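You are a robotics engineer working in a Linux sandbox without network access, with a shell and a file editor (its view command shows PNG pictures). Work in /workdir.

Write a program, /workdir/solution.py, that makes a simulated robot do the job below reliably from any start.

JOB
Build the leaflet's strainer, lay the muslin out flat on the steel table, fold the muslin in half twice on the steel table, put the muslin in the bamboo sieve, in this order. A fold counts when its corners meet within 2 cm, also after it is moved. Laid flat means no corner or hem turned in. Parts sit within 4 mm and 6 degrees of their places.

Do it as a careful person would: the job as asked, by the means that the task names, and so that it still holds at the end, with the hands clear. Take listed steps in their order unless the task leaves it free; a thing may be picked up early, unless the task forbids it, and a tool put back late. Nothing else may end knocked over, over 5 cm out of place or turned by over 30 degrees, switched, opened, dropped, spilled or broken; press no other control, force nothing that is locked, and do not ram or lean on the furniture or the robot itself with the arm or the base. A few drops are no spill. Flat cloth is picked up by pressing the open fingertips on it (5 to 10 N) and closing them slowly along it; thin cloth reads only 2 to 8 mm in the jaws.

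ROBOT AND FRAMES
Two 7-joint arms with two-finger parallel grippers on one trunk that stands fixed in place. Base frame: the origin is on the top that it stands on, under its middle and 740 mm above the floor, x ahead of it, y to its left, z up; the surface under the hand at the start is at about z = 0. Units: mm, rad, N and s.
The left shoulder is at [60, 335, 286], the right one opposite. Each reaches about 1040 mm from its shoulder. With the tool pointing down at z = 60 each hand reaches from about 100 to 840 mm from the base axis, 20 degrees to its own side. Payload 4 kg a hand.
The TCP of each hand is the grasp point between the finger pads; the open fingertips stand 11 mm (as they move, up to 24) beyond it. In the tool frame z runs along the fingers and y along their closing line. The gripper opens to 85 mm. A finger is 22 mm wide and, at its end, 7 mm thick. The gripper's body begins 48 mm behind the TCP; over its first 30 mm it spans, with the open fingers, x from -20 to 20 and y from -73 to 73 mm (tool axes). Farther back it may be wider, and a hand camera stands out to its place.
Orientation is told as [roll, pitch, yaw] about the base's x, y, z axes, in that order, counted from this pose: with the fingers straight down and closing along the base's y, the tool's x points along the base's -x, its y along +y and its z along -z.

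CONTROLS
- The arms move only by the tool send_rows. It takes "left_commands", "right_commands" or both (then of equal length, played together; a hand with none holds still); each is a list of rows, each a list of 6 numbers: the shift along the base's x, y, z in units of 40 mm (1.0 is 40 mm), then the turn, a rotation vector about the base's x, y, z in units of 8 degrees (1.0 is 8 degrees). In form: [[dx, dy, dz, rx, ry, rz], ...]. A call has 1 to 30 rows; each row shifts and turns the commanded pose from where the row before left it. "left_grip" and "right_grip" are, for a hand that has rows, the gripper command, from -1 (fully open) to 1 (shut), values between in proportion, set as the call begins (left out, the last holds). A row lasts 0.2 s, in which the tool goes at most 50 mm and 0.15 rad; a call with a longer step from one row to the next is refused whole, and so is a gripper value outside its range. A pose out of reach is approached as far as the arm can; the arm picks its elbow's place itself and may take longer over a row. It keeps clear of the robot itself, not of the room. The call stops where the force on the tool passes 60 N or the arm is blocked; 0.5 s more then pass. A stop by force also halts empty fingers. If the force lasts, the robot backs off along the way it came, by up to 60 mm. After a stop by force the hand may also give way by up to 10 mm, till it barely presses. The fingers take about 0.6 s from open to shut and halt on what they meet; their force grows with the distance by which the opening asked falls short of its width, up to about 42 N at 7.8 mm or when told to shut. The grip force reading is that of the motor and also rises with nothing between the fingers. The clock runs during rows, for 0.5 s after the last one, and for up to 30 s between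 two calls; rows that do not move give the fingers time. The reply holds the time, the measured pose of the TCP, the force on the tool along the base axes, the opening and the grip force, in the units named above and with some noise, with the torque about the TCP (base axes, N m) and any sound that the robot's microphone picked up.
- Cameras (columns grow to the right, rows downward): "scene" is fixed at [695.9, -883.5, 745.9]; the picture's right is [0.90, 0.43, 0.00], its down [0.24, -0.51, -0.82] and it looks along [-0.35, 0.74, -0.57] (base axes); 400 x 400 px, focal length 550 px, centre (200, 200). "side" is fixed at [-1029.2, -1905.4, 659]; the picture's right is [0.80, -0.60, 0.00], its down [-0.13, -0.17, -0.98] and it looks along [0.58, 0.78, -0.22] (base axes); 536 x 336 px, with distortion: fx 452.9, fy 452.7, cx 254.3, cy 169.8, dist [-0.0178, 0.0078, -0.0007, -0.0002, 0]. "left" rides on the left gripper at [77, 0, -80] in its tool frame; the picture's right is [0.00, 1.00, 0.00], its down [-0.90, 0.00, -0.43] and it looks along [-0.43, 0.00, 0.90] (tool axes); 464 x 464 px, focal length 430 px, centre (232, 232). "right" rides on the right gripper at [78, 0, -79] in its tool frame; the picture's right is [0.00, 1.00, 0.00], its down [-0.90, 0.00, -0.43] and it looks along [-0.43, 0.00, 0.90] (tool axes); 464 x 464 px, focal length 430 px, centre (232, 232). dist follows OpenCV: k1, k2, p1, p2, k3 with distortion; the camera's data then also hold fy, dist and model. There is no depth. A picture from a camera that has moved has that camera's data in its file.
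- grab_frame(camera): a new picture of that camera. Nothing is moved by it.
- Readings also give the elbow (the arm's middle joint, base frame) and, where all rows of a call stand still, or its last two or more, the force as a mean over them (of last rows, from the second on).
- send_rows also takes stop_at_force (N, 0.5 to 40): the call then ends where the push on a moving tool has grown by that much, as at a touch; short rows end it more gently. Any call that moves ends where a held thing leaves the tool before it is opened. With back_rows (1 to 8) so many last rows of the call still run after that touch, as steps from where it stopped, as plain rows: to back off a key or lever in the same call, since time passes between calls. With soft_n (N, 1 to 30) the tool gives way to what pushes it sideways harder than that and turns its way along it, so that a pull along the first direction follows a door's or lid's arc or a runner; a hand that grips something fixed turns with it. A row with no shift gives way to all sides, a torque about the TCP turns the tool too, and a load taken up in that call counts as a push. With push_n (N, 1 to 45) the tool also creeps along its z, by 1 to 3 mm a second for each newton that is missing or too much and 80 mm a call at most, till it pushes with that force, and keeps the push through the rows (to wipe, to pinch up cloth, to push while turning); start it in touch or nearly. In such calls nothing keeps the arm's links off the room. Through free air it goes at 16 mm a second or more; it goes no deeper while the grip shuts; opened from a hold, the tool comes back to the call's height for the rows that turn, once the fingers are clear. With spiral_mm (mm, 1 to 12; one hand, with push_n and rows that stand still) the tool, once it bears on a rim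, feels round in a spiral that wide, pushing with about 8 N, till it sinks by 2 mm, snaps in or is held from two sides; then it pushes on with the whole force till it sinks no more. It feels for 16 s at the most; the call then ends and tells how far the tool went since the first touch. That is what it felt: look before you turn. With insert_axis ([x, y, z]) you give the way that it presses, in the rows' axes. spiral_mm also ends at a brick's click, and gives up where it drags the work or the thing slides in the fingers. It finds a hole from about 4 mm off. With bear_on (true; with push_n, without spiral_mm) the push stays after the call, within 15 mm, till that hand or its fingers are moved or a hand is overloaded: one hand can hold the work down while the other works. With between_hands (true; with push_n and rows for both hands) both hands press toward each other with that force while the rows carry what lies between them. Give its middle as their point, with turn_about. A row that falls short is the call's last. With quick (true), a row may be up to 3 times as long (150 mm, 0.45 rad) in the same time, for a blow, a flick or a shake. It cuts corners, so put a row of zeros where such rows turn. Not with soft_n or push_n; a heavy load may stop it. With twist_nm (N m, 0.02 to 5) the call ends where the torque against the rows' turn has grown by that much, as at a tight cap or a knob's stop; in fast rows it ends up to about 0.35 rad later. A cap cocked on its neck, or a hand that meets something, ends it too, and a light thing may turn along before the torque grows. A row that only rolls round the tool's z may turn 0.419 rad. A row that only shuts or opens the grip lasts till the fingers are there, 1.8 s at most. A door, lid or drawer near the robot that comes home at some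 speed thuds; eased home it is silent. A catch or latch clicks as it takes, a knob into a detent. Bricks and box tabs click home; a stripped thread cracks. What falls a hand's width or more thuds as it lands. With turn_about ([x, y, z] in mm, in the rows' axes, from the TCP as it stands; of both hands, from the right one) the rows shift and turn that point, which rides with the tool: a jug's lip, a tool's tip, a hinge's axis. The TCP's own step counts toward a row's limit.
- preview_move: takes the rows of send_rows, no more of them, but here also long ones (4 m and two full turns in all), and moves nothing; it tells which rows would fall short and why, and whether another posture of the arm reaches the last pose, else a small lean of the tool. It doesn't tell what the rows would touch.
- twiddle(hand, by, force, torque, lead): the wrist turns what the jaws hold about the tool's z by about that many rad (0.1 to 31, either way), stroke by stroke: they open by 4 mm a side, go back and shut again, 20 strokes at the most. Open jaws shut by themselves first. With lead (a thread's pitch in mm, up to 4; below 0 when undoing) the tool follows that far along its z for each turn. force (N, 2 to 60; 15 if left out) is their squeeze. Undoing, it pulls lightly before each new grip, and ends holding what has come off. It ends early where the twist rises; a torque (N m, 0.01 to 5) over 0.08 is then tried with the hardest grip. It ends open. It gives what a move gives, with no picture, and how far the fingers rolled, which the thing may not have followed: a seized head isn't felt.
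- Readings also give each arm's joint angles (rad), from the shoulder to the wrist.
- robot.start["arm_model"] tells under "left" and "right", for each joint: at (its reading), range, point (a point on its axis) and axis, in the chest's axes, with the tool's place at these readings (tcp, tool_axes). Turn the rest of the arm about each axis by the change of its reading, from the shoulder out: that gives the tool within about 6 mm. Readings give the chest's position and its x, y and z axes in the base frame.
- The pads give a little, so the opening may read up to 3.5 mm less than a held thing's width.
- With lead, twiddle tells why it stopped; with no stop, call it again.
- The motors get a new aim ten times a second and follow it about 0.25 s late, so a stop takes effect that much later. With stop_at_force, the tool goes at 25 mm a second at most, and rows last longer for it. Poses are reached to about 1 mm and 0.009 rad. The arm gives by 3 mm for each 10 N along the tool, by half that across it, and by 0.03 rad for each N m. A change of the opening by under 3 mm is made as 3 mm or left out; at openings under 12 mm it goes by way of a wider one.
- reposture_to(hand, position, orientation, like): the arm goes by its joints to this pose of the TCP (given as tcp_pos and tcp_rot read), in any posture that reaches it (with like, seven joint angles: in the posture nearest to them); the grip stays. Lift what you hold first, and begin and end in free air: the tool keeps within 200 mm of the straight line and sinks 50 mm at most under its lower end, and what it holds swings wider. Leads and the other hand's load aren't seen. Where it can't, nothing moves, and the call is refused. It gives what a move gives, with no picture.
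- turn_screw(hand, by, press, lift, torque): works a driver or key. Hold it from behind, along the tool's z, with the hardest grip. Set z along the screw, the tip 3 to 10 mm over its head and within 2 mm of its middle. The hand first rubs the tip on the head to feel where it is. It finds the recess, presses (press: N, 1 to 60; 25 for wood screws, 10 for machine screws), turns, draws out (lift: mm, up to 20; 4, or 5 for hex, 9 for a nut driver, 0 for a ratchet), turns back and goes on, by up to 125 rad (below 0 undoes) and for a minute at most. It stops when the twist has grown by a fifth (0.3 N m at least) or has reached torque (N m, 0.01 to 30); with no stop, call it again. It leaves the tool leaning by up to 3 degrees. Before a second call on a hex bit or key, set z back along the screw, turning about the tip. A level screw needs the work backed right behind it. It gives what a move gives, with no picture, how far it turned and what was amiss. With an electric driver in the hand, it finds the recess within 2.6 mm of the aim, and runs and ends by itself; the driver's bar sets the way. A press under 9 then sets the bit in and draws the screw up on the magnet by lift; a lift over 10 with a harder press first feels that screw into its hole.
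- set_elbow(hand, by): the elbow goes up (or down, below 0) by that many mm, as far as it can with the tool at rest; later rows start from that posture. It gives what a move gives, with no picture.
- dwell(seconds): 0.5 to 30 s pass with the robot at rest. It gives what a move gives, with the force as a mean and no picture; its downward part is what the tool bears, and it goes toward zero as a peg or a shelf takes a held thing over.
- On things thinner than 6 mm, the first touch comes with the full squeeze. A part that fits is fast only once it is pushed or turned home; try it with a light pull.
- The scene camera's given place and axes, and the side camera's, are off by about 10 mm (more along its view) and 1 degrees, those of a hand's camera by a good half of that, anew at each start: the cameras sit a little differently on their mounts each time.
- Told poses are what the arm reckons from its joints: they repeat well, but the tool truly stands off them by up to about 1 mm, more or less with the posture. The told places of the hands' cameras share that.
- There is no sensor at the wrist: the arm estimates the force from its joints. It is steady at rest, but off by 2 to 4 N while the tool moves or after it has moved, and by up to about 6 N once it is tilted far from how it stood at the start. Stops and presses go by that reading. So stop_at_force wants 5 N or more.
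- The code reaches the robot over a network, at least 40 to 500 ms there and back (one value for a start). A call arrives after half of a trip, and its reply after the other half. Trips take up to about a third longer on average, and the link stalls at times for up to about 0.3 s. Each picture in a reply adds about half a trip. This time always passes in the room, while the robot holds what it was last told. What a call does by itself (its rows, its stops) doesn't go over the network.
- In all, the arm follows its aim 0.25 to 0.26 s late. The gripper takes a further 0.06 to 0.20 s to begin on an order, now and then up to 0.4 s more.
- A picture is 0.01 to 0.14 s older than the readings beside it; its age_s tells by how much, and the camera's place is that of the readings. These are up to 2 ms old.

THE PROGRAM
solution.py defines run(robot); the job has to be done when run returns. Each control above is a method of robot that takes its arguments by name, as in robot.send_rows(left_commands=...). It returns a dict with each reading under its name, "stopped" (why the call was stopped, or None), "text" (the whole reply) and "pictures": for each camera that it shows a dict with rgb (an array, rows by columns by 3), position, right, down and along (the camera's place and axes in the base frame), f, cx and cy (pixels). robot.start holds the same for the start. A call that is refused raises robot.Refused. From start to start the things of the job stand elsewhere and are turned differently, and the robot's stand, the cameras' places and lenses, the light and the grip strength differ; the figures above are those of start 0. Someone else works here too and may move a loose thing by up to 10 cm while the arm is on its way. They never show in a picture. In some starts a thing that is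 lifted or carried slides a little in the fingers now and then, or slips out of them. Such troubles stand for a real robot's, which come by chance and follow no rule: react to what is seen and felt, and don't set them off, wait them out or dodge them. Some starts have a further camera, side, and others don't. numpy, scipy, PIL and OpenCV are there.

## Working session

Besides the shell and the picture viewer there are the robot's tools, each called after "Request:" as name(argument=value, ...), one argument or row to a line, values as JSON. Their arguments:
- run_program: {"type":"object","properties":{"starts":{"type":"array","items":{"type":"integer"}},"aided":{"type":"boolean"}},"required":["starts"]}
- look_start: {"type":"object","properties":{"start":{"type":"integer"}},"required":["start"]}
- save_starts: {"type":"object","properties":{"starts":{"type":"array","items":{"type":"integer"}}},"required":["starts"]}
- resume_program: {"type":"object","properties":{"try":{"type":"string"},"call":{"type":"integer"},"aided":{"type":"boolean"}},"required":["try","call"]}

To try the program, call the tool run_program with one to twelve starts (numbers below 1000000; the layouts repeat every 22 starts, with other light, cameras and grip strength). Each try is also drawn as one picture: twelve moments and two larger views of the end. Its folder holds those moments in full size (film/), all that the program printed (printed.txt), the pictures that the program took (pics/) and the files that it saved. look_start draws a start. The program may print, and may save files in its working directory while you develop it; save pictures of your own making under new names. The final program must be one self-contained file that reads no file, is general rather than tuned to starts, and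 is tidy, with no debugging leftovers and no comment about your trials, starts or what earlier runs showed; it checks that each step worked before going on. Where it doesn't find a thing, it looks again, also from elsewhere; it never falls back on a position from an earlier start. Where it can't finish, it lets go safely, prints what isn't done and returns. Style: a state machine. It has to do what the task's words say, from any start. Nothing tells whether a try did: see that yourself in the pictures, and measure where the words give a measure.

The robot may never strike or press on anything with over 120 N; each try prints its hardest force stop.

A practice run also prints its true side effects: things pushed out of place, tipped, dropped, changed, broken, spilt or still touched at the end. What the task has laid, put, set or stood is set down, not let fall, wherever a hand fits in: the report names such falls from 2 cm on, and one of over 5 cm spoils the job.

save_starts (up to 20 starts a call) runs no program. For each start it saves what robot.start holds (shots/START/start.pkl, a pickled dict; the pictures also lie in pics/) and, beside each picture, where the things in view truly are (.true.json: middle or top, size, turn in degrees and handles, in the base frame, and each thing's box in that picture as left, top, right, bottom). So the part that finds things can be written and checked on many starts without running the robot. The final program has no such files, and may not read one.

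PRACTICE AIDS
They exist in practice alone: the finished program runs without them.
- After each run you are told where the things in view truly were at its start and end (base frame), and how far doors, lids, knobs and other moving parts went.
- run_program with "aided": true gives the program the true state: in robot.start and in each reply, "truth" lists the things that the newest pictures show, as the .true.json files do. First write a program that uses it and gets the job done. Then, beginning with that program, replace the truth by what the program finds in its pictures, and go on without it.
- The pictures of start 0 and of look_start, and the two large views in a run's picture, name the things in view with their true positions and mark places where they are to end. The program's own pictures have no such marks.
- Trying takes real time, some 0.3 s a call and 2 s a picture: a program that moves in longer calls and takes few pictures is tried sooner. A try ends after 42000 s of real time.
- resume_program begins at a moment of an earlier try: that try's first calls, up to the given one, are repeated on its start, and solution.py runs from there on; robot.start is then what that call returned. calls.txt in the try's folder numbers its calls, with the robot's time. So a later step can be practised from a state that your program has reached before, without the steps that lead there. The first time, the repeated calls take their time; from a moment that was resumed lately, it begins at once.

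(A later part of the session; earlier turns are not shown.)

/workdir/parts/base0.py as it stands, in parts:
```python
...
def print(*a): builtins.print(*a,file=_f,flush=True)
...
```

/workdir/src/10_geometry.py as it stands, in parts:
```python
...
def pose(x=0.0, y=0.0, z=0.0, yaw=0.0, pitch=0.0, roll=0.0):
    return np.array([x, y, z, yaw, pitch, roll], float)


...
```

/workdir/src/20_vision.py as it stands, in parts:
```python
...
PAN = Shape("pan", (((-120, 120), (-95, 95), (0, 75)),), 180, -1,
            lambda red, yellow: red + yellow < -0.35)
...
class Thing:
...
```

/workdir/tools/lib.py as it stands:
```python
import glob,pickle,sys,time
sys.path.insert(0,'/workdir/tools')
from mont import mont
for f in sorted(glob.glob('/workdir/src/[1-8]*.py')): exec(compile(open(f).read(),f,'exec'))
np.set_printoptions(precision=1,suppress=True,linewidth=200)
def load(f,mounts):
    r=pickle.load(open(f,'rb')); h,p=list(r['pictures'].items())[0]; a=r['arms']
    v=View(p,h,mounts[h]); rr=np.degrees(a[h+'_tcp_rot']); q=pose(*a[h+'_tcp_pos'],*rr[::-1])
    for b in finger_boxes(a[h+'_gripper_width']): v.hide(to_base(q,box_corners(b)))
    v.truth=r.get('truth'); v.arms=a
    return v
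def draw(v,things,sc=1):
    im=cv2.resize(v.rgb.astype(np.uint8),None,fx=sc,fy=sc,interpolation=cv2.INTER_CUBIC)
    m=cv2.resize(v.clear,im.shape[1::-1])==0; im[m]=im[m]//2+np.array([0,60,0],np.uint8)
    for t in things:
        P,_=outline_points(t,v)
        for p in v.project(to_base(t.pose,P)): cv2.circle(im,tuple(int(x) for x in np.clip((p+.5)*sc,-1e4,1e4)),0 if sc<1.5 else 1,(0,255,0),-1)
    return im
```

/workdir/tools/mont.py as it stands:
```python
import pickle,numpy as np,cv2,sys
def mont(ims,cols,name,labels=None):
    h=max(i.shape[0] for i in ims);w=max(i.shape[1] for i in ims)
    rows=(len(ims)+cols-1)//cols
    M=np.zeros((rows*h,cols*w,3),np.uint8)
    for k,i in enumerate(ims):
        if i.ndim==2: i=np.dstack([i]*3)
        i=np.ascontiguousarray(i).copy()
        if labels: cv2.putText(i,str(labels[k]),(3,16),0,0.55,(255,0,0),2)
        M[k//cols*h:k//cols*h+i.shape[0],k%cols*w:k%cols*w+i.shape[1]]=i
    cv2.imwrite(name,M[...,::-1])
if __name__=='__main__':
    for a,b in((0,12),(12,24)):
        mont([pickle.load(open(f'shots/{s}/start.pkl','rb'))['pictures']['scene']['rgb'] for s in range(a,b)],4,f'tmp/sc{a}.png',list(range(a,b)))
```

Request:
run_program(
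  starts=[0,1,2,9,11,14,16,20],
  aided=true,
)

```text
start 0: the program crashed; ended at 27 s after 12 calls; force stops 0; side effects: none; picture: runs/009_start0/film.png
truly, at the start (base frame, mm): sieve batten middle [520.0, 203.0, 13.0], turned -94.0 degrees; sieve batten middle [342.0, 234.0, 13.0], turned -103.0 degrees; bamboo sieve middle [162.0, 147.0, 21.0], turned 3.0 degrees; muslin middle [270.0, -79.0, 14.0], its own corners [[385.0, -82.0, 1.0], [323.0, -18.0, 2.0], [193.0, -106.0, 1.0], [182.0, -171.0, 1.0]], 24% lying open; steel table top [320.0, -54.0, 0.0], turned 90.0 degrees; bamboo sieve top [162.0, 147.0, 4.0], turned -177.0 degrees; light switch rocker middle [734.0, 150.0, 453.0], turned to 7.0 degrees (shut -7.0, open 7.0); strainer leaflet middle [612.0, -175.0, 133.0], turned -95.0 degrees; blue syrup pan middle [340.0, -370.0, 38.0], turned 0.0 degrees
truly, at the end (base frame, mm): sieve batten middle [520.0, 203.0, 13.0], turned -94.0 degrees; sieve batten middle [342.0, 234.0, 13.0], turned -103.0 degrees; bamboo sieve middle [162.0, 147.0, 21.0], turned 3.0 degrees; muslin middle [270.0, -79.0, 14.0], its own corners [[385.0, -82.0, 1.0], [323.0, -18.0, 2.0], [193.0, -106.0, 1.0], [182.0, -171.0, 1.0]], 24% lying open; steel table top [320.0, -54.0, 0.0], turned 90.0 degrees; bamboo sieve top [162.0, 147.0, 4.0], turned -177.0 degrees; blue syrup pan middle [340.0, -370.0, 38.0], turned 0.0 degrees; strainer leaflet middle [612.0, -175.0, 133.0], turned -95.0 degrees
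truly, parts that move: light switch rocker turns from -7 (shut) to 7 (open) degrees: 7 at the start, 7 to 7 on the way, 7 at the end
Traceback (most recent call last):
  File "solution.py", line 868, in run
    build(Spy(robot))
    ~~~~~^^^^^^^^^^^^
  File "solution.py", line 854, in build
    S.survey(); note('survey',arms.mounts,S.leaflet.pose,room.wall,room.right_edge,room.left_edge)
    ~~~~~~~~^^
  File "solution.py", line 662, in survey
    self.arms.travel({hand: eye_pose(at_height(mark.pose, mark.shape.size[2]), distance, turn)
    ~~~~~~~~~~~~~~~~^^^^^^^^^^^^^^^^^^^^^^^^^^^^^^^^^^^^^^^^^^^^^^^^^^^^^^^^^^^^^^^^^^^^^^^^^^
  File "solution.py", line 557, in travel
    self.check_arrival(goals)
    ~~~~~~~~~~~~~~~~~~^^^^^^^
  File "solution.py", line 562, in check_arrival
    raise Setback(f"the {hand} hand fell short of its place")
<run_path>.Setback: the left hand fell short of its place

start 1: the program ran to its end; ended at 541 s after 256 calls; force stops 0; side effects: none; picture: runs/009_start1/film.png
truly, at the start (base frame, mm): sieve batten middle [402.0, 360.0, 13.0], turned -88.0 degrees; sieve batten middle [502.0, 361.0, 13.0], turned -74.0 degrees; bamboo sieve middle [261.0, 332.0, 21.0], turned 0.0 degrees; muslin middle [304.0, 47.0, 17.0], its own corners [[406.0, 7.0, 1.0], [360.0, 85.0, 2.0], [201.0, 85.0, 1.0], [269.0, -52.0, 1.0]], 20% lying open; steel table top [270.0, 46.0, 0.0], turned 90.0 degrees; bamboo sieve top [261.0, 332.0, 4.0], turned -180.0 degrees; strainer leaflet middle [545.0, -37.0, 133.0], turned -93.0 degrees; light switch rocker middle [684.0, 250.0, 453.0], turned to 7.0 degrees (shut -7.0, open 7.0); blue syrup pan middle [290.0, -270.0, 38.0], turned 0.0 degrees
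truly, at the end (base frame, mm): sieve batten middle [350.0, -216.0, 61.0], turned -2.0 degrees; sieve batten middle [286.0, -228.0, 85.0], turned -5.0 degrees; bamboo sieve middle [261.0, 332.0, 21.0], turned 0.0 degrees; muslin middle [304.0, 47.0, 17.0], its own corners [[406.0, 7.0, 1.0], [360.0, 85.0, 2.0], [201.0, 85.0, 1.0], [269.0, -52.0, 1.0]], 20% lying open; steel table top [270.0, 46.0, 0.0], turned 90.0 degrees; bamboo sieve top [261.0, 332.0, 4.0], turned -180.0 degrees; blue syrup pan middle [290.0, -270.0, 38.0], turned 0.0 degrees; light switch rocker middle [684.0, 250.0, 453.0], turned to 7.0 degrees (shut -7.0, open 7.0)
truly, parts that move: light switch rocker turns from -7 (shut) to 7 (open) degrees: 7 at the start, 7 to 7 on the way, 7 at the end
setback the batten is not where it was
setback the batten is not where it was
setback the batten is not where it was
setback the batten is not where it was
setback the batten is not where it was
setback no loose batten is in view

start 2: the program crashed; ended at 32 s after 17 calls; force stops 0; side effects: none; picture: runs/009_start2/film.png
truly, at the start (base frame, mm): sieve batten middle [411.0, 173.0, 13.0], turned -99.0 degrees; sieve batten middle [571.0, 226.0, 13.0], turned -63.0 degrees; bamboo sieve middle [206.0, 151.0, 21.0], turned -90.0 degrees; muslin middle [327.0, -89.0, 14.0], its own corners [[438.0, -74.0, 1.0], [353.0, -16.0, 1.0], [257.0, -122.0, 2.0], [345.0, -202.0, 2.0]], 23% lying open; bamboo sieve top [206.0, 151.0, 4.0], turned 90.0 degrees; strainer leaflet middle [595.0, -178.0, 133.0], turned -95.0 degrees; light switch rocker middle [735.0, 150.0, 453.0], turned to 7.0 degrees (shut -7.0, open 7.0); blue syrup pan middle [340.0, -370.0, 38.0],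 turned 0.0 degrees
truly, at the end (base frame, mm): sieve batten middle [411.0, 173.0, 13.0], turned -99.0 degrees; sieve batten middle [571.0, 226.0, 13.0], turned -63.0 degrees; bamboo sieve middle [206.0, 151.0, 21.0], turned -90.0 degrees; muslin middle [327.0, -89.0, 14.0], its own corners [[438.0, -74.0, 1.0], [353.0, -16.0, 1.0], [257.0, -122.0, 2.0], [345.0, -202.0, 2.0]], 23% lying open; steel table top [320.0, -55.0, 0.0], turned 90.0 degrees; bamboo sieve top [206.0, 151.0, 4.0], turned 90.0 degrees; blue syrup pan middle [340.0, -370.0, 38.0], turned 0.0 degrees
truly, parts that move: light switch rocker turns from -7 (shut) to 7 (open) degrees: 7 at the start, 7 to 7 on the way, 7 at the end
Traceback (most recent call last):
  File "solution.py", line 868, in run
    build(Spy(robot))
    ~~~~~^^^^^^^^^^^^
  File "solution.py", line 854, in build
    S.survey(); note('survey',arms.mounts,S.leaflet.pose,room.wall,room.right_edge,room.left_edge)
    ~~~~~~~~^^
  File "solution.py", line 662, in survey
    self.arms.travel({hand: eye_pose(at_height(mark.pose, mark.shape.size[2]), distance, turn)
    ~~~~~~~~~~~~~~~~^^^^^^^^^^^^^^^^^^^^^^^^^^^^^^^^^^^^^^^^^^^^^^^^^^^^^^^^^^^^^^^^^^^^^^^^^^
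  File "solution.py", line 556, in travel
    self.move({hand: self.route(hand, self.pose(hand), goal) for hand, goal in goals.items()}, grips=grips, rest=2)
                     ~~~~~~~~~~^^^^^^^^^^^^^^^^^^^^^^^^^^^^^
  File "solution.py", line 550, in route
    raise Setback(f"no clear way for the {hand} hand")
<run_path>.Setback: no clear way for the left hand

start 9: the program ran to its end; ended at 643 s after 314 calls; force stops 0; side effects: none; picture: runs/009_start9/film.png
truly, at the start (base frame, mm): sieve batten middle [466.0, 250.0, 13.0], turned -90.0 degrees; sieve batten middle [602.0, 236.0, 13.0], turned 137.0 degrees; bamboo sieve middle [284.0, 208.0, 21.0], turned 72.0 degrees; muslin middle [299.0, -77.0, 16.0], its own corners [[401.0, -110.0, 1.0], [358.0, -21.0, 2.0], [204.0, -40.0, 4.0], [217.0, -161.0, 1.0]], 21% lying open; steel table top [320.0, -55.0, 0.0], turned 90.0 degrees; bamboo sieve top [284.0, 208.0, 4.0], turned -108.0 degrees; strainer leaflet middle [620.0, -114.0, 133.0], turned -93.0 degrees; light switch rocker middle [735.0, 150.0, 453.0], turned to 7.0 degrees (shut -7.0, open 7.0); blue syrup pan middle [340.0, -370.0, 38.0], turned 0.0 degrees
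truly, at the end (base frame, mm): sieve batten middle [340.0, -429.0, 80.0], turned 0.0 degrees; sieve batten middle [598.0, 228.0, 13.0], turned 140.0 degrees; bamboo sieve middle [284.0, 208.0, 21.0], turned 72.0 degrees; muslin middle [299.0, -77.0, 16.0], its own corners [[401.0, -110.0, 1.0], [358.0, -21.0, 2.0], [204.0, -40.0, 4.0], [217.0, -161.0, 1.0]], 21% lying open; steel table top [320.0, -55.0, 0.0], turned 90.0 degrees; bamboo sieve top [284.0, 208.0, 4.0], turned -108.0 degrees; blue syrup pan middle [340.0, -370.0, 38.0], turned 0.0 degrees
truly, parts that move: light switch rocker turns from -7 (shut) to 7 (open) degrees: 7 at the start, 7 to 7 on the way, 7 at the end
setback no clear way for the left hand
setback no clear way for the left hand
setback no clear way for the left hand
setback no clear way for the left hand
setback no clear way for the left hand
setback no clear way for the left hand
setback no clear way for the left hand
setback no clear way for the left hand

start 11: the program ran to its end; ended at 589 s after 246 calls; force stops 0; side effects: none; picture: runs/009_start11/film.png
truly, at the start (base frame, mm): sieve batten middle [460.0, 290.0, 13.0], turned -88.0 degrees; sieve batten middle [575.0, 210.0, 13.0], turned -91.0 degrees; bamboo sieve middle [311.0, 260.0, 21.0], turned 3.0 degrees; muslin middle [349.0, 15.0, 15.0], its own corners [[467.0, -4.0, 4.0], [419.0, 71.0, 1.0], [286.0, -18.0, 1.0], [314.0, -83.0, 3.0]], 24% lying open; steel table top [320.0, -4.0, 0.0], turned 90.0 degrees; bamboo sieve top [311.0, 260.0, 4.0], turned -177.0 degrees; strainer leaflet middle [605.0, -160.0, 133.0], turned -92.0 degrees; blue syrup pan middle [340.0, -320.0, 38.0], turned 0.0 degrees; light switch rocker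 middle [735.0, 200.0, 453.0], turned to 7.0 degrees (shut -7.0, open 7.0)
truly, at the end (base frame, mm): sieve batten middle [340.0, -379.0, 80.0], turned 0.0 degrees; sieve batten middle [341.0, -348.0, 90.0], turned 180.0 degrees; bamboo sieve middle [311.0, 260.0, 21.0], turned 3.0 degrees; muslin middle [349.0, 15.0, 15.0], its own corners [[467.0, -4.0, 4.0], [419.0, 71.0, 1.0], [286.0, -18.0, 1.0], [314.0, -83.0, 3.0]], 24% lying open; steel table top [320.0, -4.0, 0.0], turned 90.0 degrees; bamboo sieve top [311.0, 260.0, 4.0], turned -177.0 degrees; blue syrup pan middle [340.0, -320.0, 38.0], turned 0.0 degrees
truly, parts that move: light switch rocker turns from -7 (shut) to 7 (open) degrees: 7 at the start, 7 to 7 on the way, 7 at the end
setback the batten is not where it was
setback the batten is not where it was
setback the batten is not where it was
setback the batten is not where it was
setback no loose batten is in view

start 14: the program crashed; ended at 35 s after 17 calls; force stops 0; side effects: none; picture: runs/009_start14/film.png
truly, at the start (base frame, mm): sieve batten middle [436.0, 286.0, 13.0], turned -112.0 degrees; sieve batten middle [594.0, 298.0, 13.0], turned 58.0 degrees; bamboo sieve middle [229.0, 214.0, 21.0], turned -89.0 degrees; muslin middle [296.0, -33.0, 15.0], its own corners [[411.0, -34.0, 1.0], [353.0, 38.0, 2.0], [229.0, -60.0, 5.0], [232.0, -128.0, 1.0]], 23% lying open; steel table top [320.0, -4.0, 0.0], turned 90.0 degrees; bamboo sieve top [229.0, 214.0, 4.0], turned 91.0 degrees; strainer leaflet middle [590.0, -178.0, 133.0], turned -91.0 degrees; blue syrup pan middle [340.0, -320.0, 38.0], turned 0.0 degrees; light switch rocker middle [735.0, 200.0, 453.0], turned to 7.0 degrees (shut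 -7.0, open 7.0)
truly, at the end (base frame, mm): sieve batten middle [436.0, 286.0, 13.0], turned -112.0 degrees; sieve batten middle [594.0, 298.0, 13.0], turned 58.0 degrees; bamboo sieve middle [229.0, 214.0, 21.0], turned -89.0 degrees; muslin middle [296.0, -33.0, 15.0], its own corners [[411.0, -34.0, 1.0], [353.0, 38.0, 2.0], [229.0, -60.0, 5.0], [232.0, -128.0, 1.0]], 23% lying open; steel table top [320.0, -4.0, 0.0], turned 90.0 degrees; bamboo sieve top [229.0, 214.0, 4.0], turned 91.0 degrees; blue syrup pan middle [340.0, -320.0, 38.0], turned 0.0 degrees; strainer leaflet middle [590.0, -178.0, 133.0], turned -91.0 degrees
truly, parts that move: light switch rocker turns from -7 (shut) to 7 (open) degrees: 7 at the start, 7 to 7 on the way, 7 at the end
Traceback (most recent call last):
  File "solution.py", line 868, in run
    build(Spy(robot))
    ~~~~~^^^^^^^^^^^^
  File "solution.py", line 854, in build
    S.survey(); note('survey',arms.mounts,S.leaflet.pose,room.wall,room.right_edge,room.left_edge)
    ~~~~~~~~^^
  File "solution.py", line 662, in survey
    self.arms.travel({hand: eye_pose(at_height(mark.pose, mark.shape.size[2]), distance, turn)
    ~~~~~~~~~~~~~~~~^^^^^^^^^^^^^^^^^^^^^^^^^^^^^^^^^^^^^^^^^^^^^^^^^^^^^^^^^^^^^^^^^^^^^^^^^^
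  File "solution.py", line 556, in travel
    self.move({hand: self.route(hand, self.pose(hand), goal) for hand, goal in goals.items()}, grips=grips, rest=2)
                     ~~~~~~~~~~^^^^^^^^^^^^^^^^^^^^^^^^^^^^^
  File "solution.py", line 550, in route
    raise Setback(f"no clear way for the {hand} hand")
<run_path>.Setback: no clear way for the left hand

start 16: the program ran to its end; ended at 597 s after 267 calls; force stops 0; side effects: none; picture: runs/009_start16/film.png
truly, at the start (base frame, mm): sieve batten middle [442.0, 219.0, 13.0], turned -84.0 degrees; sieve batten middle [590.0, 238.0, 13.0], turned -44.0 degrees; bamboo sieve middle [245.0, 278.0, 21.0], turned 6.0 degrees; muslin middle [298.0, -41.0, 14.0], its own corners [[413.0, -60.0, 3.0], [362.0, 12.0, 2.0], [226.0, -43.0, 1.0], [212.0, -122.0, 1.0]], 23% lying open; steel table top [320.0, -4.0, 0.0], turned 90.0 degrees; bamboo sieve top [245.0, 278.0, 4.0], turned -174.0 degrees; strainer leaflet middle [613.0, -194.0, 133.0], turned -93.0 degrees; light switch rocker middle [734.0, 200.0, 453.0], turned to 7.0 degrees (shut -7.0, open 7.0); blue syrup pan middle [340.0, -320.0, 38.0], turned 0.0 degrees
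truly, at the end (base frame, mm): sieve batten middle [342.0, -378.0, 80.0], turned 0.0 degrees; sieve batten middle [340.0, -331.0, 79.0], turned 3.0 degrees; bamboo sieve middle [245.0, 278.0, 21.0], turned 6.0 degrees; muslin middle [298.0, -41.0, 14.0], its own corners [[413.0, -60.0, 3.0], [362.0, 12.0, 2.0], [226.0, -43.0, 1.0], [212.0, -122.0, 1.0]], 23% lying open; steel table top [320.0, -4.0, 0.0], turned 90.0 degrees; bamboo sieve top [245.0, 278.0, 4.0], turned -174.0 degrees; blue syrup pan middle [340.0, -320.0, 38.0], turned 0.0 degrees; strainer leaflet middle [613.0, -194.0, 133.0], turned -93.0 degrees
truly, parts that move: light switch rocker turns from -7 (shut) to 7 (open) degrees: 7 at the start, 7 to 7 on the way, 7 at the end
setback the batten is not where it was
setback the batten is not where it was
setback the batten is not where it was
setback the batten is not where it was

start 20: the program crashed; ended at 25 s after 14 calls; force stops 0; side effects: none; picture: runs/009_start20/film.png
truly, at the start (base frame, mm): sieve batten middle [379.0, 173.0, 13.0], turned -89.0 degrees; sieve batten middle [500.0, 260.0, 13.0], turned -119.0 degrees; bamboo sieve middle [156.0, 148.0, 21.0], turned 91.0 degrees; muslin middle [295.0, -52.0, 15.0], its own corners [[404.0, -29.0, 12.0], [305.0, 64.0, 10.0], [294.0, -114.0, 29.0], [330.0, -192.0, 1.0]], 24% lying open; steel table top [270.0, -54.0, 0.0], turned 90.0 degrees; bamboo sieve top [156.0, 148.0, 4.0], turned -89.0 degrees; light switch rocker middle [684.0, 150.0, 453.0], turned to 7.0 degrees (shut -7.0, open 7.0); strainer leaflet middle [538.0, -112.0, 133.0], turned -87.0 degrees; blue syrup pan middle [290.0, -370.0, 38.0], turned 0.0 degrees
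truly, at the end (base frame, mm): sieve batten middle [379.0, 173.0, 13.0], turned -89.0 degrees; sieve batten middle [500.0, 260.0, 13.0], turned -119.0 degrees; bamboo sieve middle [156.0, 148.0, 21.0], turned 91.0 degrees; muslin middle [295.0, -52.0, 15.0], its own corners [[404.0, -29.0, 12.0], [305.0, 64.0, 10.0], [294.0, -114.0, 29.0], [330.0, -192.0, 1.0]], 24% lying open; steel table top [270.0, -54.0, 0.0], turned 90.0 degrees; bamboo sieve top [156.0, 148.0, 4.0], turned -89.0 degrees; blue syrup pan middle [290.0, -370.0, 38.0], turned 0.0 degrees; strainer leaflet middle [538.0, -112.0, 133.0], turned -87.0 degrees
truly, parts that move: light switch rocker turns from -7 (shut) to 7 (open) degrees: 7 at the start, 7 to 7 on the way, 7 at the end
Traceback (most recent call last):
  File "solution.py", line 868, in run
    build(Spy(robot))
    ~~~~~^^^^^^^^^^^^
  File "solution.py", line 854, in build
    S.survey(); note('survey',arms.mounts,S.leaflet.pose,room.wall,room.right_edge,room.left_edge)
    ~~~~~~~~^^
  File "solution.py", line 662, in survey
    self.arms.travel({hand: eye_pose(at_height(mark.pose, mark.shape.size[2]), distance, turn)
    ~~~~~~~~~~~~~~~~^^^^^^^^^^^^^^^^^^^^^^^^^^^^^^^^^^^^^^^^^^^^^^^^^^^^^^^^^^^^^^^^^^^^^^^^^^
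  File "solution.py", line 556, in travel
    self.move({hand: self.route(hand, self.pose(hand), goal) for hand, goal in goals.items()}, grips=grips, rest=2)
                     ~~~~~~~~~~^^^^^^^^^^^^^^^^^^^^^^^^^^^^^
  File "solution.py", line 550, in route
    raise Setback(f"no clear way for the {hand} hand")
<run_path>.Setback: no clear way for the left hand
```

```bash
cd /workdir; cat runs/009_start0/log.txt runs/009_start20/log.txt | cut -c1-300; head -14 runs/009_start16/log.txt | cut -c1-330; echo; head -8 runs/009_start9/log.txt | cut -c1-330; echo;  grep -A3 held runs/009_start1/log.txt | head -5 | cut -c1-330
```

```text
[1 t4 r3]    ! reposture_to []
[2 t8 r7]    ! reposture_to []
[12 t27 r25]    ! send_rows ['left hand out of reach, approached as far as the arm can: row 12 (row 12: the arm would meet the other arm; short by 24.0 mm and 0.052 rad)']
[1 t4 r4]    ! reposture_to []
[2 t9 r8]    ! reposture_to []
[1 t8 r6]    ! reposture_to []
[2 t12 r9]    ! reposture_to []
[21 t43 r51] survey {'left': array([ 3.7, -2.4, -1.5,  0.4,  0.1,  0.4]), 'right': array([ 2.3, -0.7, -9.6,  0. ,  0.7, -0.1])} [ 518.  -191.     0.    -1.5   26.     0. ] 728.0 -455.0 451.0
[23 t64 r63]    ! reposture_to []
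[27 t69 r68] pan [ 340.1 -319.3    0.     0.1   -0.    -0. ] 0.79 [] [([340.0, -320.0, 38.0], 0.0, 0)] [([442.0, 219.0, 13.0], -84.0, 0), ([590.0, 238.0, 13.0], -44.0, 0), ([245.0, 278.0, 21.0], 6.0, 0)]
[44 t109 r105] held [ 340.5 -373.8  117.3  179.5    0.3    0. ] 0.86 0.97 expected [ 339.1 -374.2  118.1] pan [ 340.8 -309.4    0.    -0.3   -0.    -0. ] 0.77 [([340.0, -374.0, 131.0], 0.0, 1), ([590.0, 238.0, 13.0], -44.0, 0), ([245.0, 278.0, 21.0], 6.0, 0)]
[46 t117 r112] lower right [ 0.  0. 27.  0.  0.  0.] [ 339.3 -363.8   94.4  180.1    0.3    0. ] [([340.0, -364.0, 106.0], 0.0, 1), ([590.0, 238.0, 13.0], -44.0, 0), ([245.0, 278.0, 21.0], 6.0, 0)]
[47 t120 r114] touched True [ 0.4  0.4  8.6  0.2 -0.3 -0.1] [-1.2  2.6  1.3]
[53 t130 r124] pan [ 340.1 -319.3    0.     0.3   -0.    -0. ] 0.79 [(array([ 339.4, -363.4,   74.6,    0.7,   -0.6,   -0. ]), np.float64(0.95))] [([340.0, -320.0, 38.0], 0.0, 0)] [([340.0, -363.0, 88.0], 0.0, 0), ([590.0, 238.0, 13.0], -44.0, 0), ([245.0, 278.0, 21.0], 6.0, 0)]
[70 t164 r153] held [ 341.7 -374.8  119.6    0.1   -0.    -0. ] 0.85 0.96 expected [ 340.9 -373.6  120.3] pan [ 340.5 -312.7    0.     0.    -0.    -0. ] 0.75 [([341.0, -374.0, 133.0], 0.0, 0), ([590.0, 238.0, 13.0], -44.0, 0), ([245.0, 278.0, 21.0], 6.0, 0)]
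[72 t171 r160] lower right [  0.   0.  27. 180.   0.   0.] [ 338.8 -366.8   93.9  180.2    0.1    0.1] [([340.0, -368.0, 104.0], 0.0, 0), ([590.0, 238.0, 13.0], -44.0, 0), ([245.0, 278.0, 21.0], 6.0, 0)]
[73 t174 r163] touched True [ 0.3  0.3  8.9 -0.4  0.  -0.1] [-1.7 -0.1  2.7]
[79 t188 r174] pan [ 339.6 -319.6    0.     0.    -0.    -0. ] 0.85 [] [([340.0, -320.0, 38.0], 0.0, 0)] [([340.0, -378.0, 80.0], 0.0, 55), ([590.0, 238.0, 13.0], -44.0, 0), ([245.0, 278.0, 21.0], 6.0, 0)]
[102 t241 r216] held [ 338.6 -264.3  117.1  179.8   -0.    -0. ] 0.85 0.93 expected [ 339.1 -265.3  120.8] pan [ 340.4 -329.3    0.    -0.    -0.    -0. ] 0.75 [([340.0, -378.0, 80.0], 0.0, 55), ([339.0, -265.0, 130.0], 0.0, 0), ([245.0, 278.0, 21.0], 6.0, 0)]

[1 t4 r4]    ! reposture_to []
[2 t8 r7]    ! reposture_to []
[21 t39 r49] survey {'left': array([ 3.1,  5.9,  3.7, -0.4, -0.4,  0.2]), 'right': array([-3.1, -0.6, 19.3,  0.6, -0.3, -0.2])} [ 524. -110.    0.   -3.   26.    0.] 734.0 -506.0 403.0
[23 t58 r62]    ! reposture_to []
[27 t62 r68] pan [ 340.8 -370.4   -0.     0.    -0.     0. ] 0.89 [] [([340.0, -370.0, 38.0], 0.0, 0)] [([466.0, 250.0, 13.0], -90.0, 0), ([602.0, 236.0, 13.0], 137.0, 0), ([284.0, 208.0, 21.0], 72.0, 0)]
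[44 t103 r104] held [ 340.7 -427.2  120.4  180.5   -0.3    0. ] 0.86 0.97 expected [ 339.3 -426.2  120. ] pan [ 340.8 -364.    -0.     0.6   -0.     0. ] 0.79 [([339.0, -426.0, 133.0], 0.0, 0), ([602.0, 236.0, 13.0], 137.0, 0), ([284.0, 208.0, 21.0], 72.0, 0)]
[46 t110 r110] lower right [  0.    0.   28.5   0.  -10.    0. ] [ 339.7 -417.7   94.7  180.3  -10.1   -0.1] [([340.0, -418.0, 104.0], 0.0, 0), ([602.0, 236.0, 13.0], 137.0, 0), ([284.0, 208.0, 21.0], 72.0, 0)]
[47 t113 r113] touched True [ 0.5 -0.2  9.3  0.3  0.   0. ] [-3.6 -1.   3.2]

[45 t107 r103] held [ 283.  -216.9  119.8  178.    -2.5   -0. ] 0.89 0.53 expected [ 290.5 -214.9  120.8] pan [ 289.5 -271.3    0.    -0.    -0.    -0. ] 0.77 [([359.0, -216.0, 127.0], 0.0, 5), ([502.0, 361.0, 13.0], -74.0, 0), ([261.0, 332.0, 21.0], 0.0, 0)]
[47 t114 r110] lower left [  0.    0.   28.5   0.  -10.    0. ] [ 296.6 -214.9   95.4  182.   -10.1   -0.1] [([366.0, -213.0, 101.0], 2.0, 2), ([502.0, 361.0, 13.0], -74.0, 0), ([261.0, 332.0, 21.0], 0.0, 0)]
[48 t117 r113] touched False [-0.3 -0.9  1.3  0.2  0.7 -0.1] [-1.1  2.2  3. ]
[55 t130 r124] pan [ 289.7 -271.3    0.     0.2   -0.    -0. ] 0.86 [] [([290.0, -270.0, 38.0], 0.0, 0)] [([357.0, -221.0, 63.0], 3.0, 57), ([502.0, 361.0, 13.0], -74.0, 0), ([261.0, 332.0, 21.0], 0.0, 0)]
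[78 t180 r168] held [ 289.1 -217.6  120.5  180.1   -0.2   -0. ] 0.86 0.89 expected [ 289.8 -216.8  121.2] pan [ 289.9 -271.5    0.    -0.1   -0.    -0. ] 0.69 [([357.0, -221.0, 63.0], 3.0, 57), ([289.0, -217.0, 134.0], 0.0, 0), ([261.0, 332.0, 21.0], 0.0, 0)]
```

```bash
cd /workdir && cat >> tools/lib.py <<'E'
def loadp(f):
    r=pickle.load(open(f,'rb')); return load(f,r['mounts'])
def tr(v,name): return [t for t in v.truth if name in t['name'] and 'centre' in t]
E
cat > tools/t2.py <<'E'
exec(open('/workdir/tools/lib.py').read())
for f in sorted(glob.glob('runs/009_start16/p*.pkl'))[:27]:
    r=pickle.load(open(f,'rb')); a=r['arms']; h=list(r['pictures'])[0]
    print(f[-7:-4],h[0],np.array(a[h+'_tcp_pos'],int),np.degrees(a[h+'_tcp_rot']).astype(int),np.array(a[h+'_joint angles']),np.array(a[h+'_elbow'],int))
for f in sorted(glob.glob('runs/009_start1/p*.pkl'))[16:21]:
    v=loadp(f); print(f,[t['centre'] for t in tr(v,'batten')],v.arms['left_tcp_pos'])
ims=[]
for f in ['runs/009_start16/p044.pkl','runs/009_start16/p102.pkl']+sorted(glob.glob('runs/009_start1/p*.pkl'))[18:21]+['runs/009_start16/p053.pkl']:
    v=loadp(f); P=tr(v,'pan'); T=[]
    if P: T=[Thing(PAN,pose(*P[0]['centre'][:2]))]
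    ims.append(draw(v,T,1.2))
mont(ims,3,'tmp/v.png')
E
python3 tools/t2.py
```

```text
004 l [452 300 434] [  0  25 119] [-0.5  0.1 -0.3  1.5 -0.4  1.5  1.3] [ 80 347 706]
005 r [ 382 -330  433] [   0   25 -120] [ 0.  -0.1  0.4  1.6 -0.4  1.5  1.4] [  22 -336  705]
007 l [249 334 435] [ 0 25 90] [-0.8 -0.2 -0.1  1.7 -0.4  1.9  2.2] [ -2 279 698]
008 r [329 -75 434] [  0  25 -90] [ 0.3 -0.  -0.1  1.6 -0.4  1.4  1.2] [  45 -340  706]
010 l [509 312 434] [   0   25 -150] [-1.8 -0.4 -1.5  1.4 -0.3  1.3 -0.2] [ 97 156 667]
011 r [ 186 -299  435] [   0   25 -179] [-0.3 -0.8 -0.1  1.9 -0.1  1.6  0.2] [-229 -258  582]
013 l [251 248 276] [  0  25 -90] [-1.1 -0.2 -1.7  2.   0.2  1.4 -2.2] [  3 248 695]
014 r [ 335 -273  308] [ 0 25 90] [-1.6 -0.9 -1.2  1.8 -0.4  1.5 -1.1] [ 54  -6 555]
016 l [217 282 376] [   0   25 -179] [-0.9  0.7 -2.9  2.1  0.6  1.9 -1.9] [232 552 598]
017 r [ 300 -308  409] [   0   25 -179] [-0.4 -0.5 -0.2  2.  -0.2  1.3  0.2] [-140 -253  647]
020 l [250 318 277] [ 0 25 89] [-1.2  1.3 -2.5  2.2  0.6  1.7  0.2] [192 714 395]
021 r [ 335 -342  309] [  0  25 -90] [ 0.1  0.   0.6  1.9 -0.4  1.4  2.2] [  79 -335  706]
025 r [ 339 -354  329] [  0  25 -90] [ 0.1  0.   0.6  1.9 -0.4  1.5  2.2] [  80 -335  705]
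027 r [ 340 -200  304] [  0  -9 -90] [0.6 0.1 0.  1.8 0.1 1.3 1. ] [  91 -316  705]
029 l [452 300 435] [  0  25 119] [-0.4  0.1 -0.2  1.5 -0.4  1.5  1.3] [ 79 345 706]
030 r [ 382 -331  434] [   0   25 -119] [ 0.1 -0.1  0.5  1.6 -0.4  1.5  1.4] [  20 -342  705]
032 l [249 334 434] [ 0 25 90] [-0.5 -0.2  0.1  1.7 -0.4  1.9  2.1] [-16 298 699]
033 r [330 -74 434] [  0  25 -90] [ 0.5 -0.   0.1  1.6 -0.4  1.4  1.2] [  48 -344  706]
036 r [406 215 223] [   0   25 -173] [ 1.4  0.7  0.5  1.2  0.   1.  -1. ] [103 -44 592]
038 r [441 218 102] [ 0  0 95] [ 1.1  1.1  0.6  0.8 -0.5  1.4 -2.2] [218   7 481]
044 l [ 338 -217  347] [  0 -16 -89] [ 1.   0.6 -0.1  1.  -0.1  1.3 -2.6] [189 149 643]
051 r [ 340 -354  330] [  0  25 -90] [ 0.2  0.   0.7  1.9 -0.4  1.5  2.2] [  83 -332  706]
053 r [ 339 -201  303] [  0  -9 -89] [0.7 0.1 0.1 1.8 0.1 1.4 1. ] [  89 -313  704]
055 l [452 300 434] [  0  25 120] [-0.1  0.1  0.1  1.5 -0.4  1.5  1.3] [ 81 338 706]
056 r [ 383 -331  434] [   0   25 -119] [ 0.3 -0.1  0.6  1.6 -0.4  1.5  1.4] [  21 -349  704]
058 l [249 334 434] [ 0 25 89] [-0.2 -0.2  0.3  1.7 -0.3  1.8  2. ] [-24 315 697]
059 r [329 -74 434] [  0  25 -90] [ 0.6 -0.1  0.2  1.6 -0.4  1.4  1.2] [  46 -346  706]
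runs/009_start1/p032.pkl [[402.0, 360.0, 13.0], [502.0, 361.0, 13.0]] [249.4, 335.1, 434.7]
runs/009_start1/p033.pkl [[402.0, 360.0, 13.0], [502.0, 361.0, 13.0]] [249.4, 335.1, 434.7]
runs/009_start1/p037.pkl [[402.0, 360.0, 13.0], [502.0, 361.0, 13.0]] [366.7, 360.1, 223.2]
runs/009_start1/p039.pkl [[402.0, 360.0, 13.0], [502.0, 361.0, 13.0]] [403.4, 359.7, 104.0]
runs/009_start1/p045.pkl [[359.0, -216.0, 127.0], [502.0, 361.0, 13.0]] [289.9, -215.6, 149.0]
```

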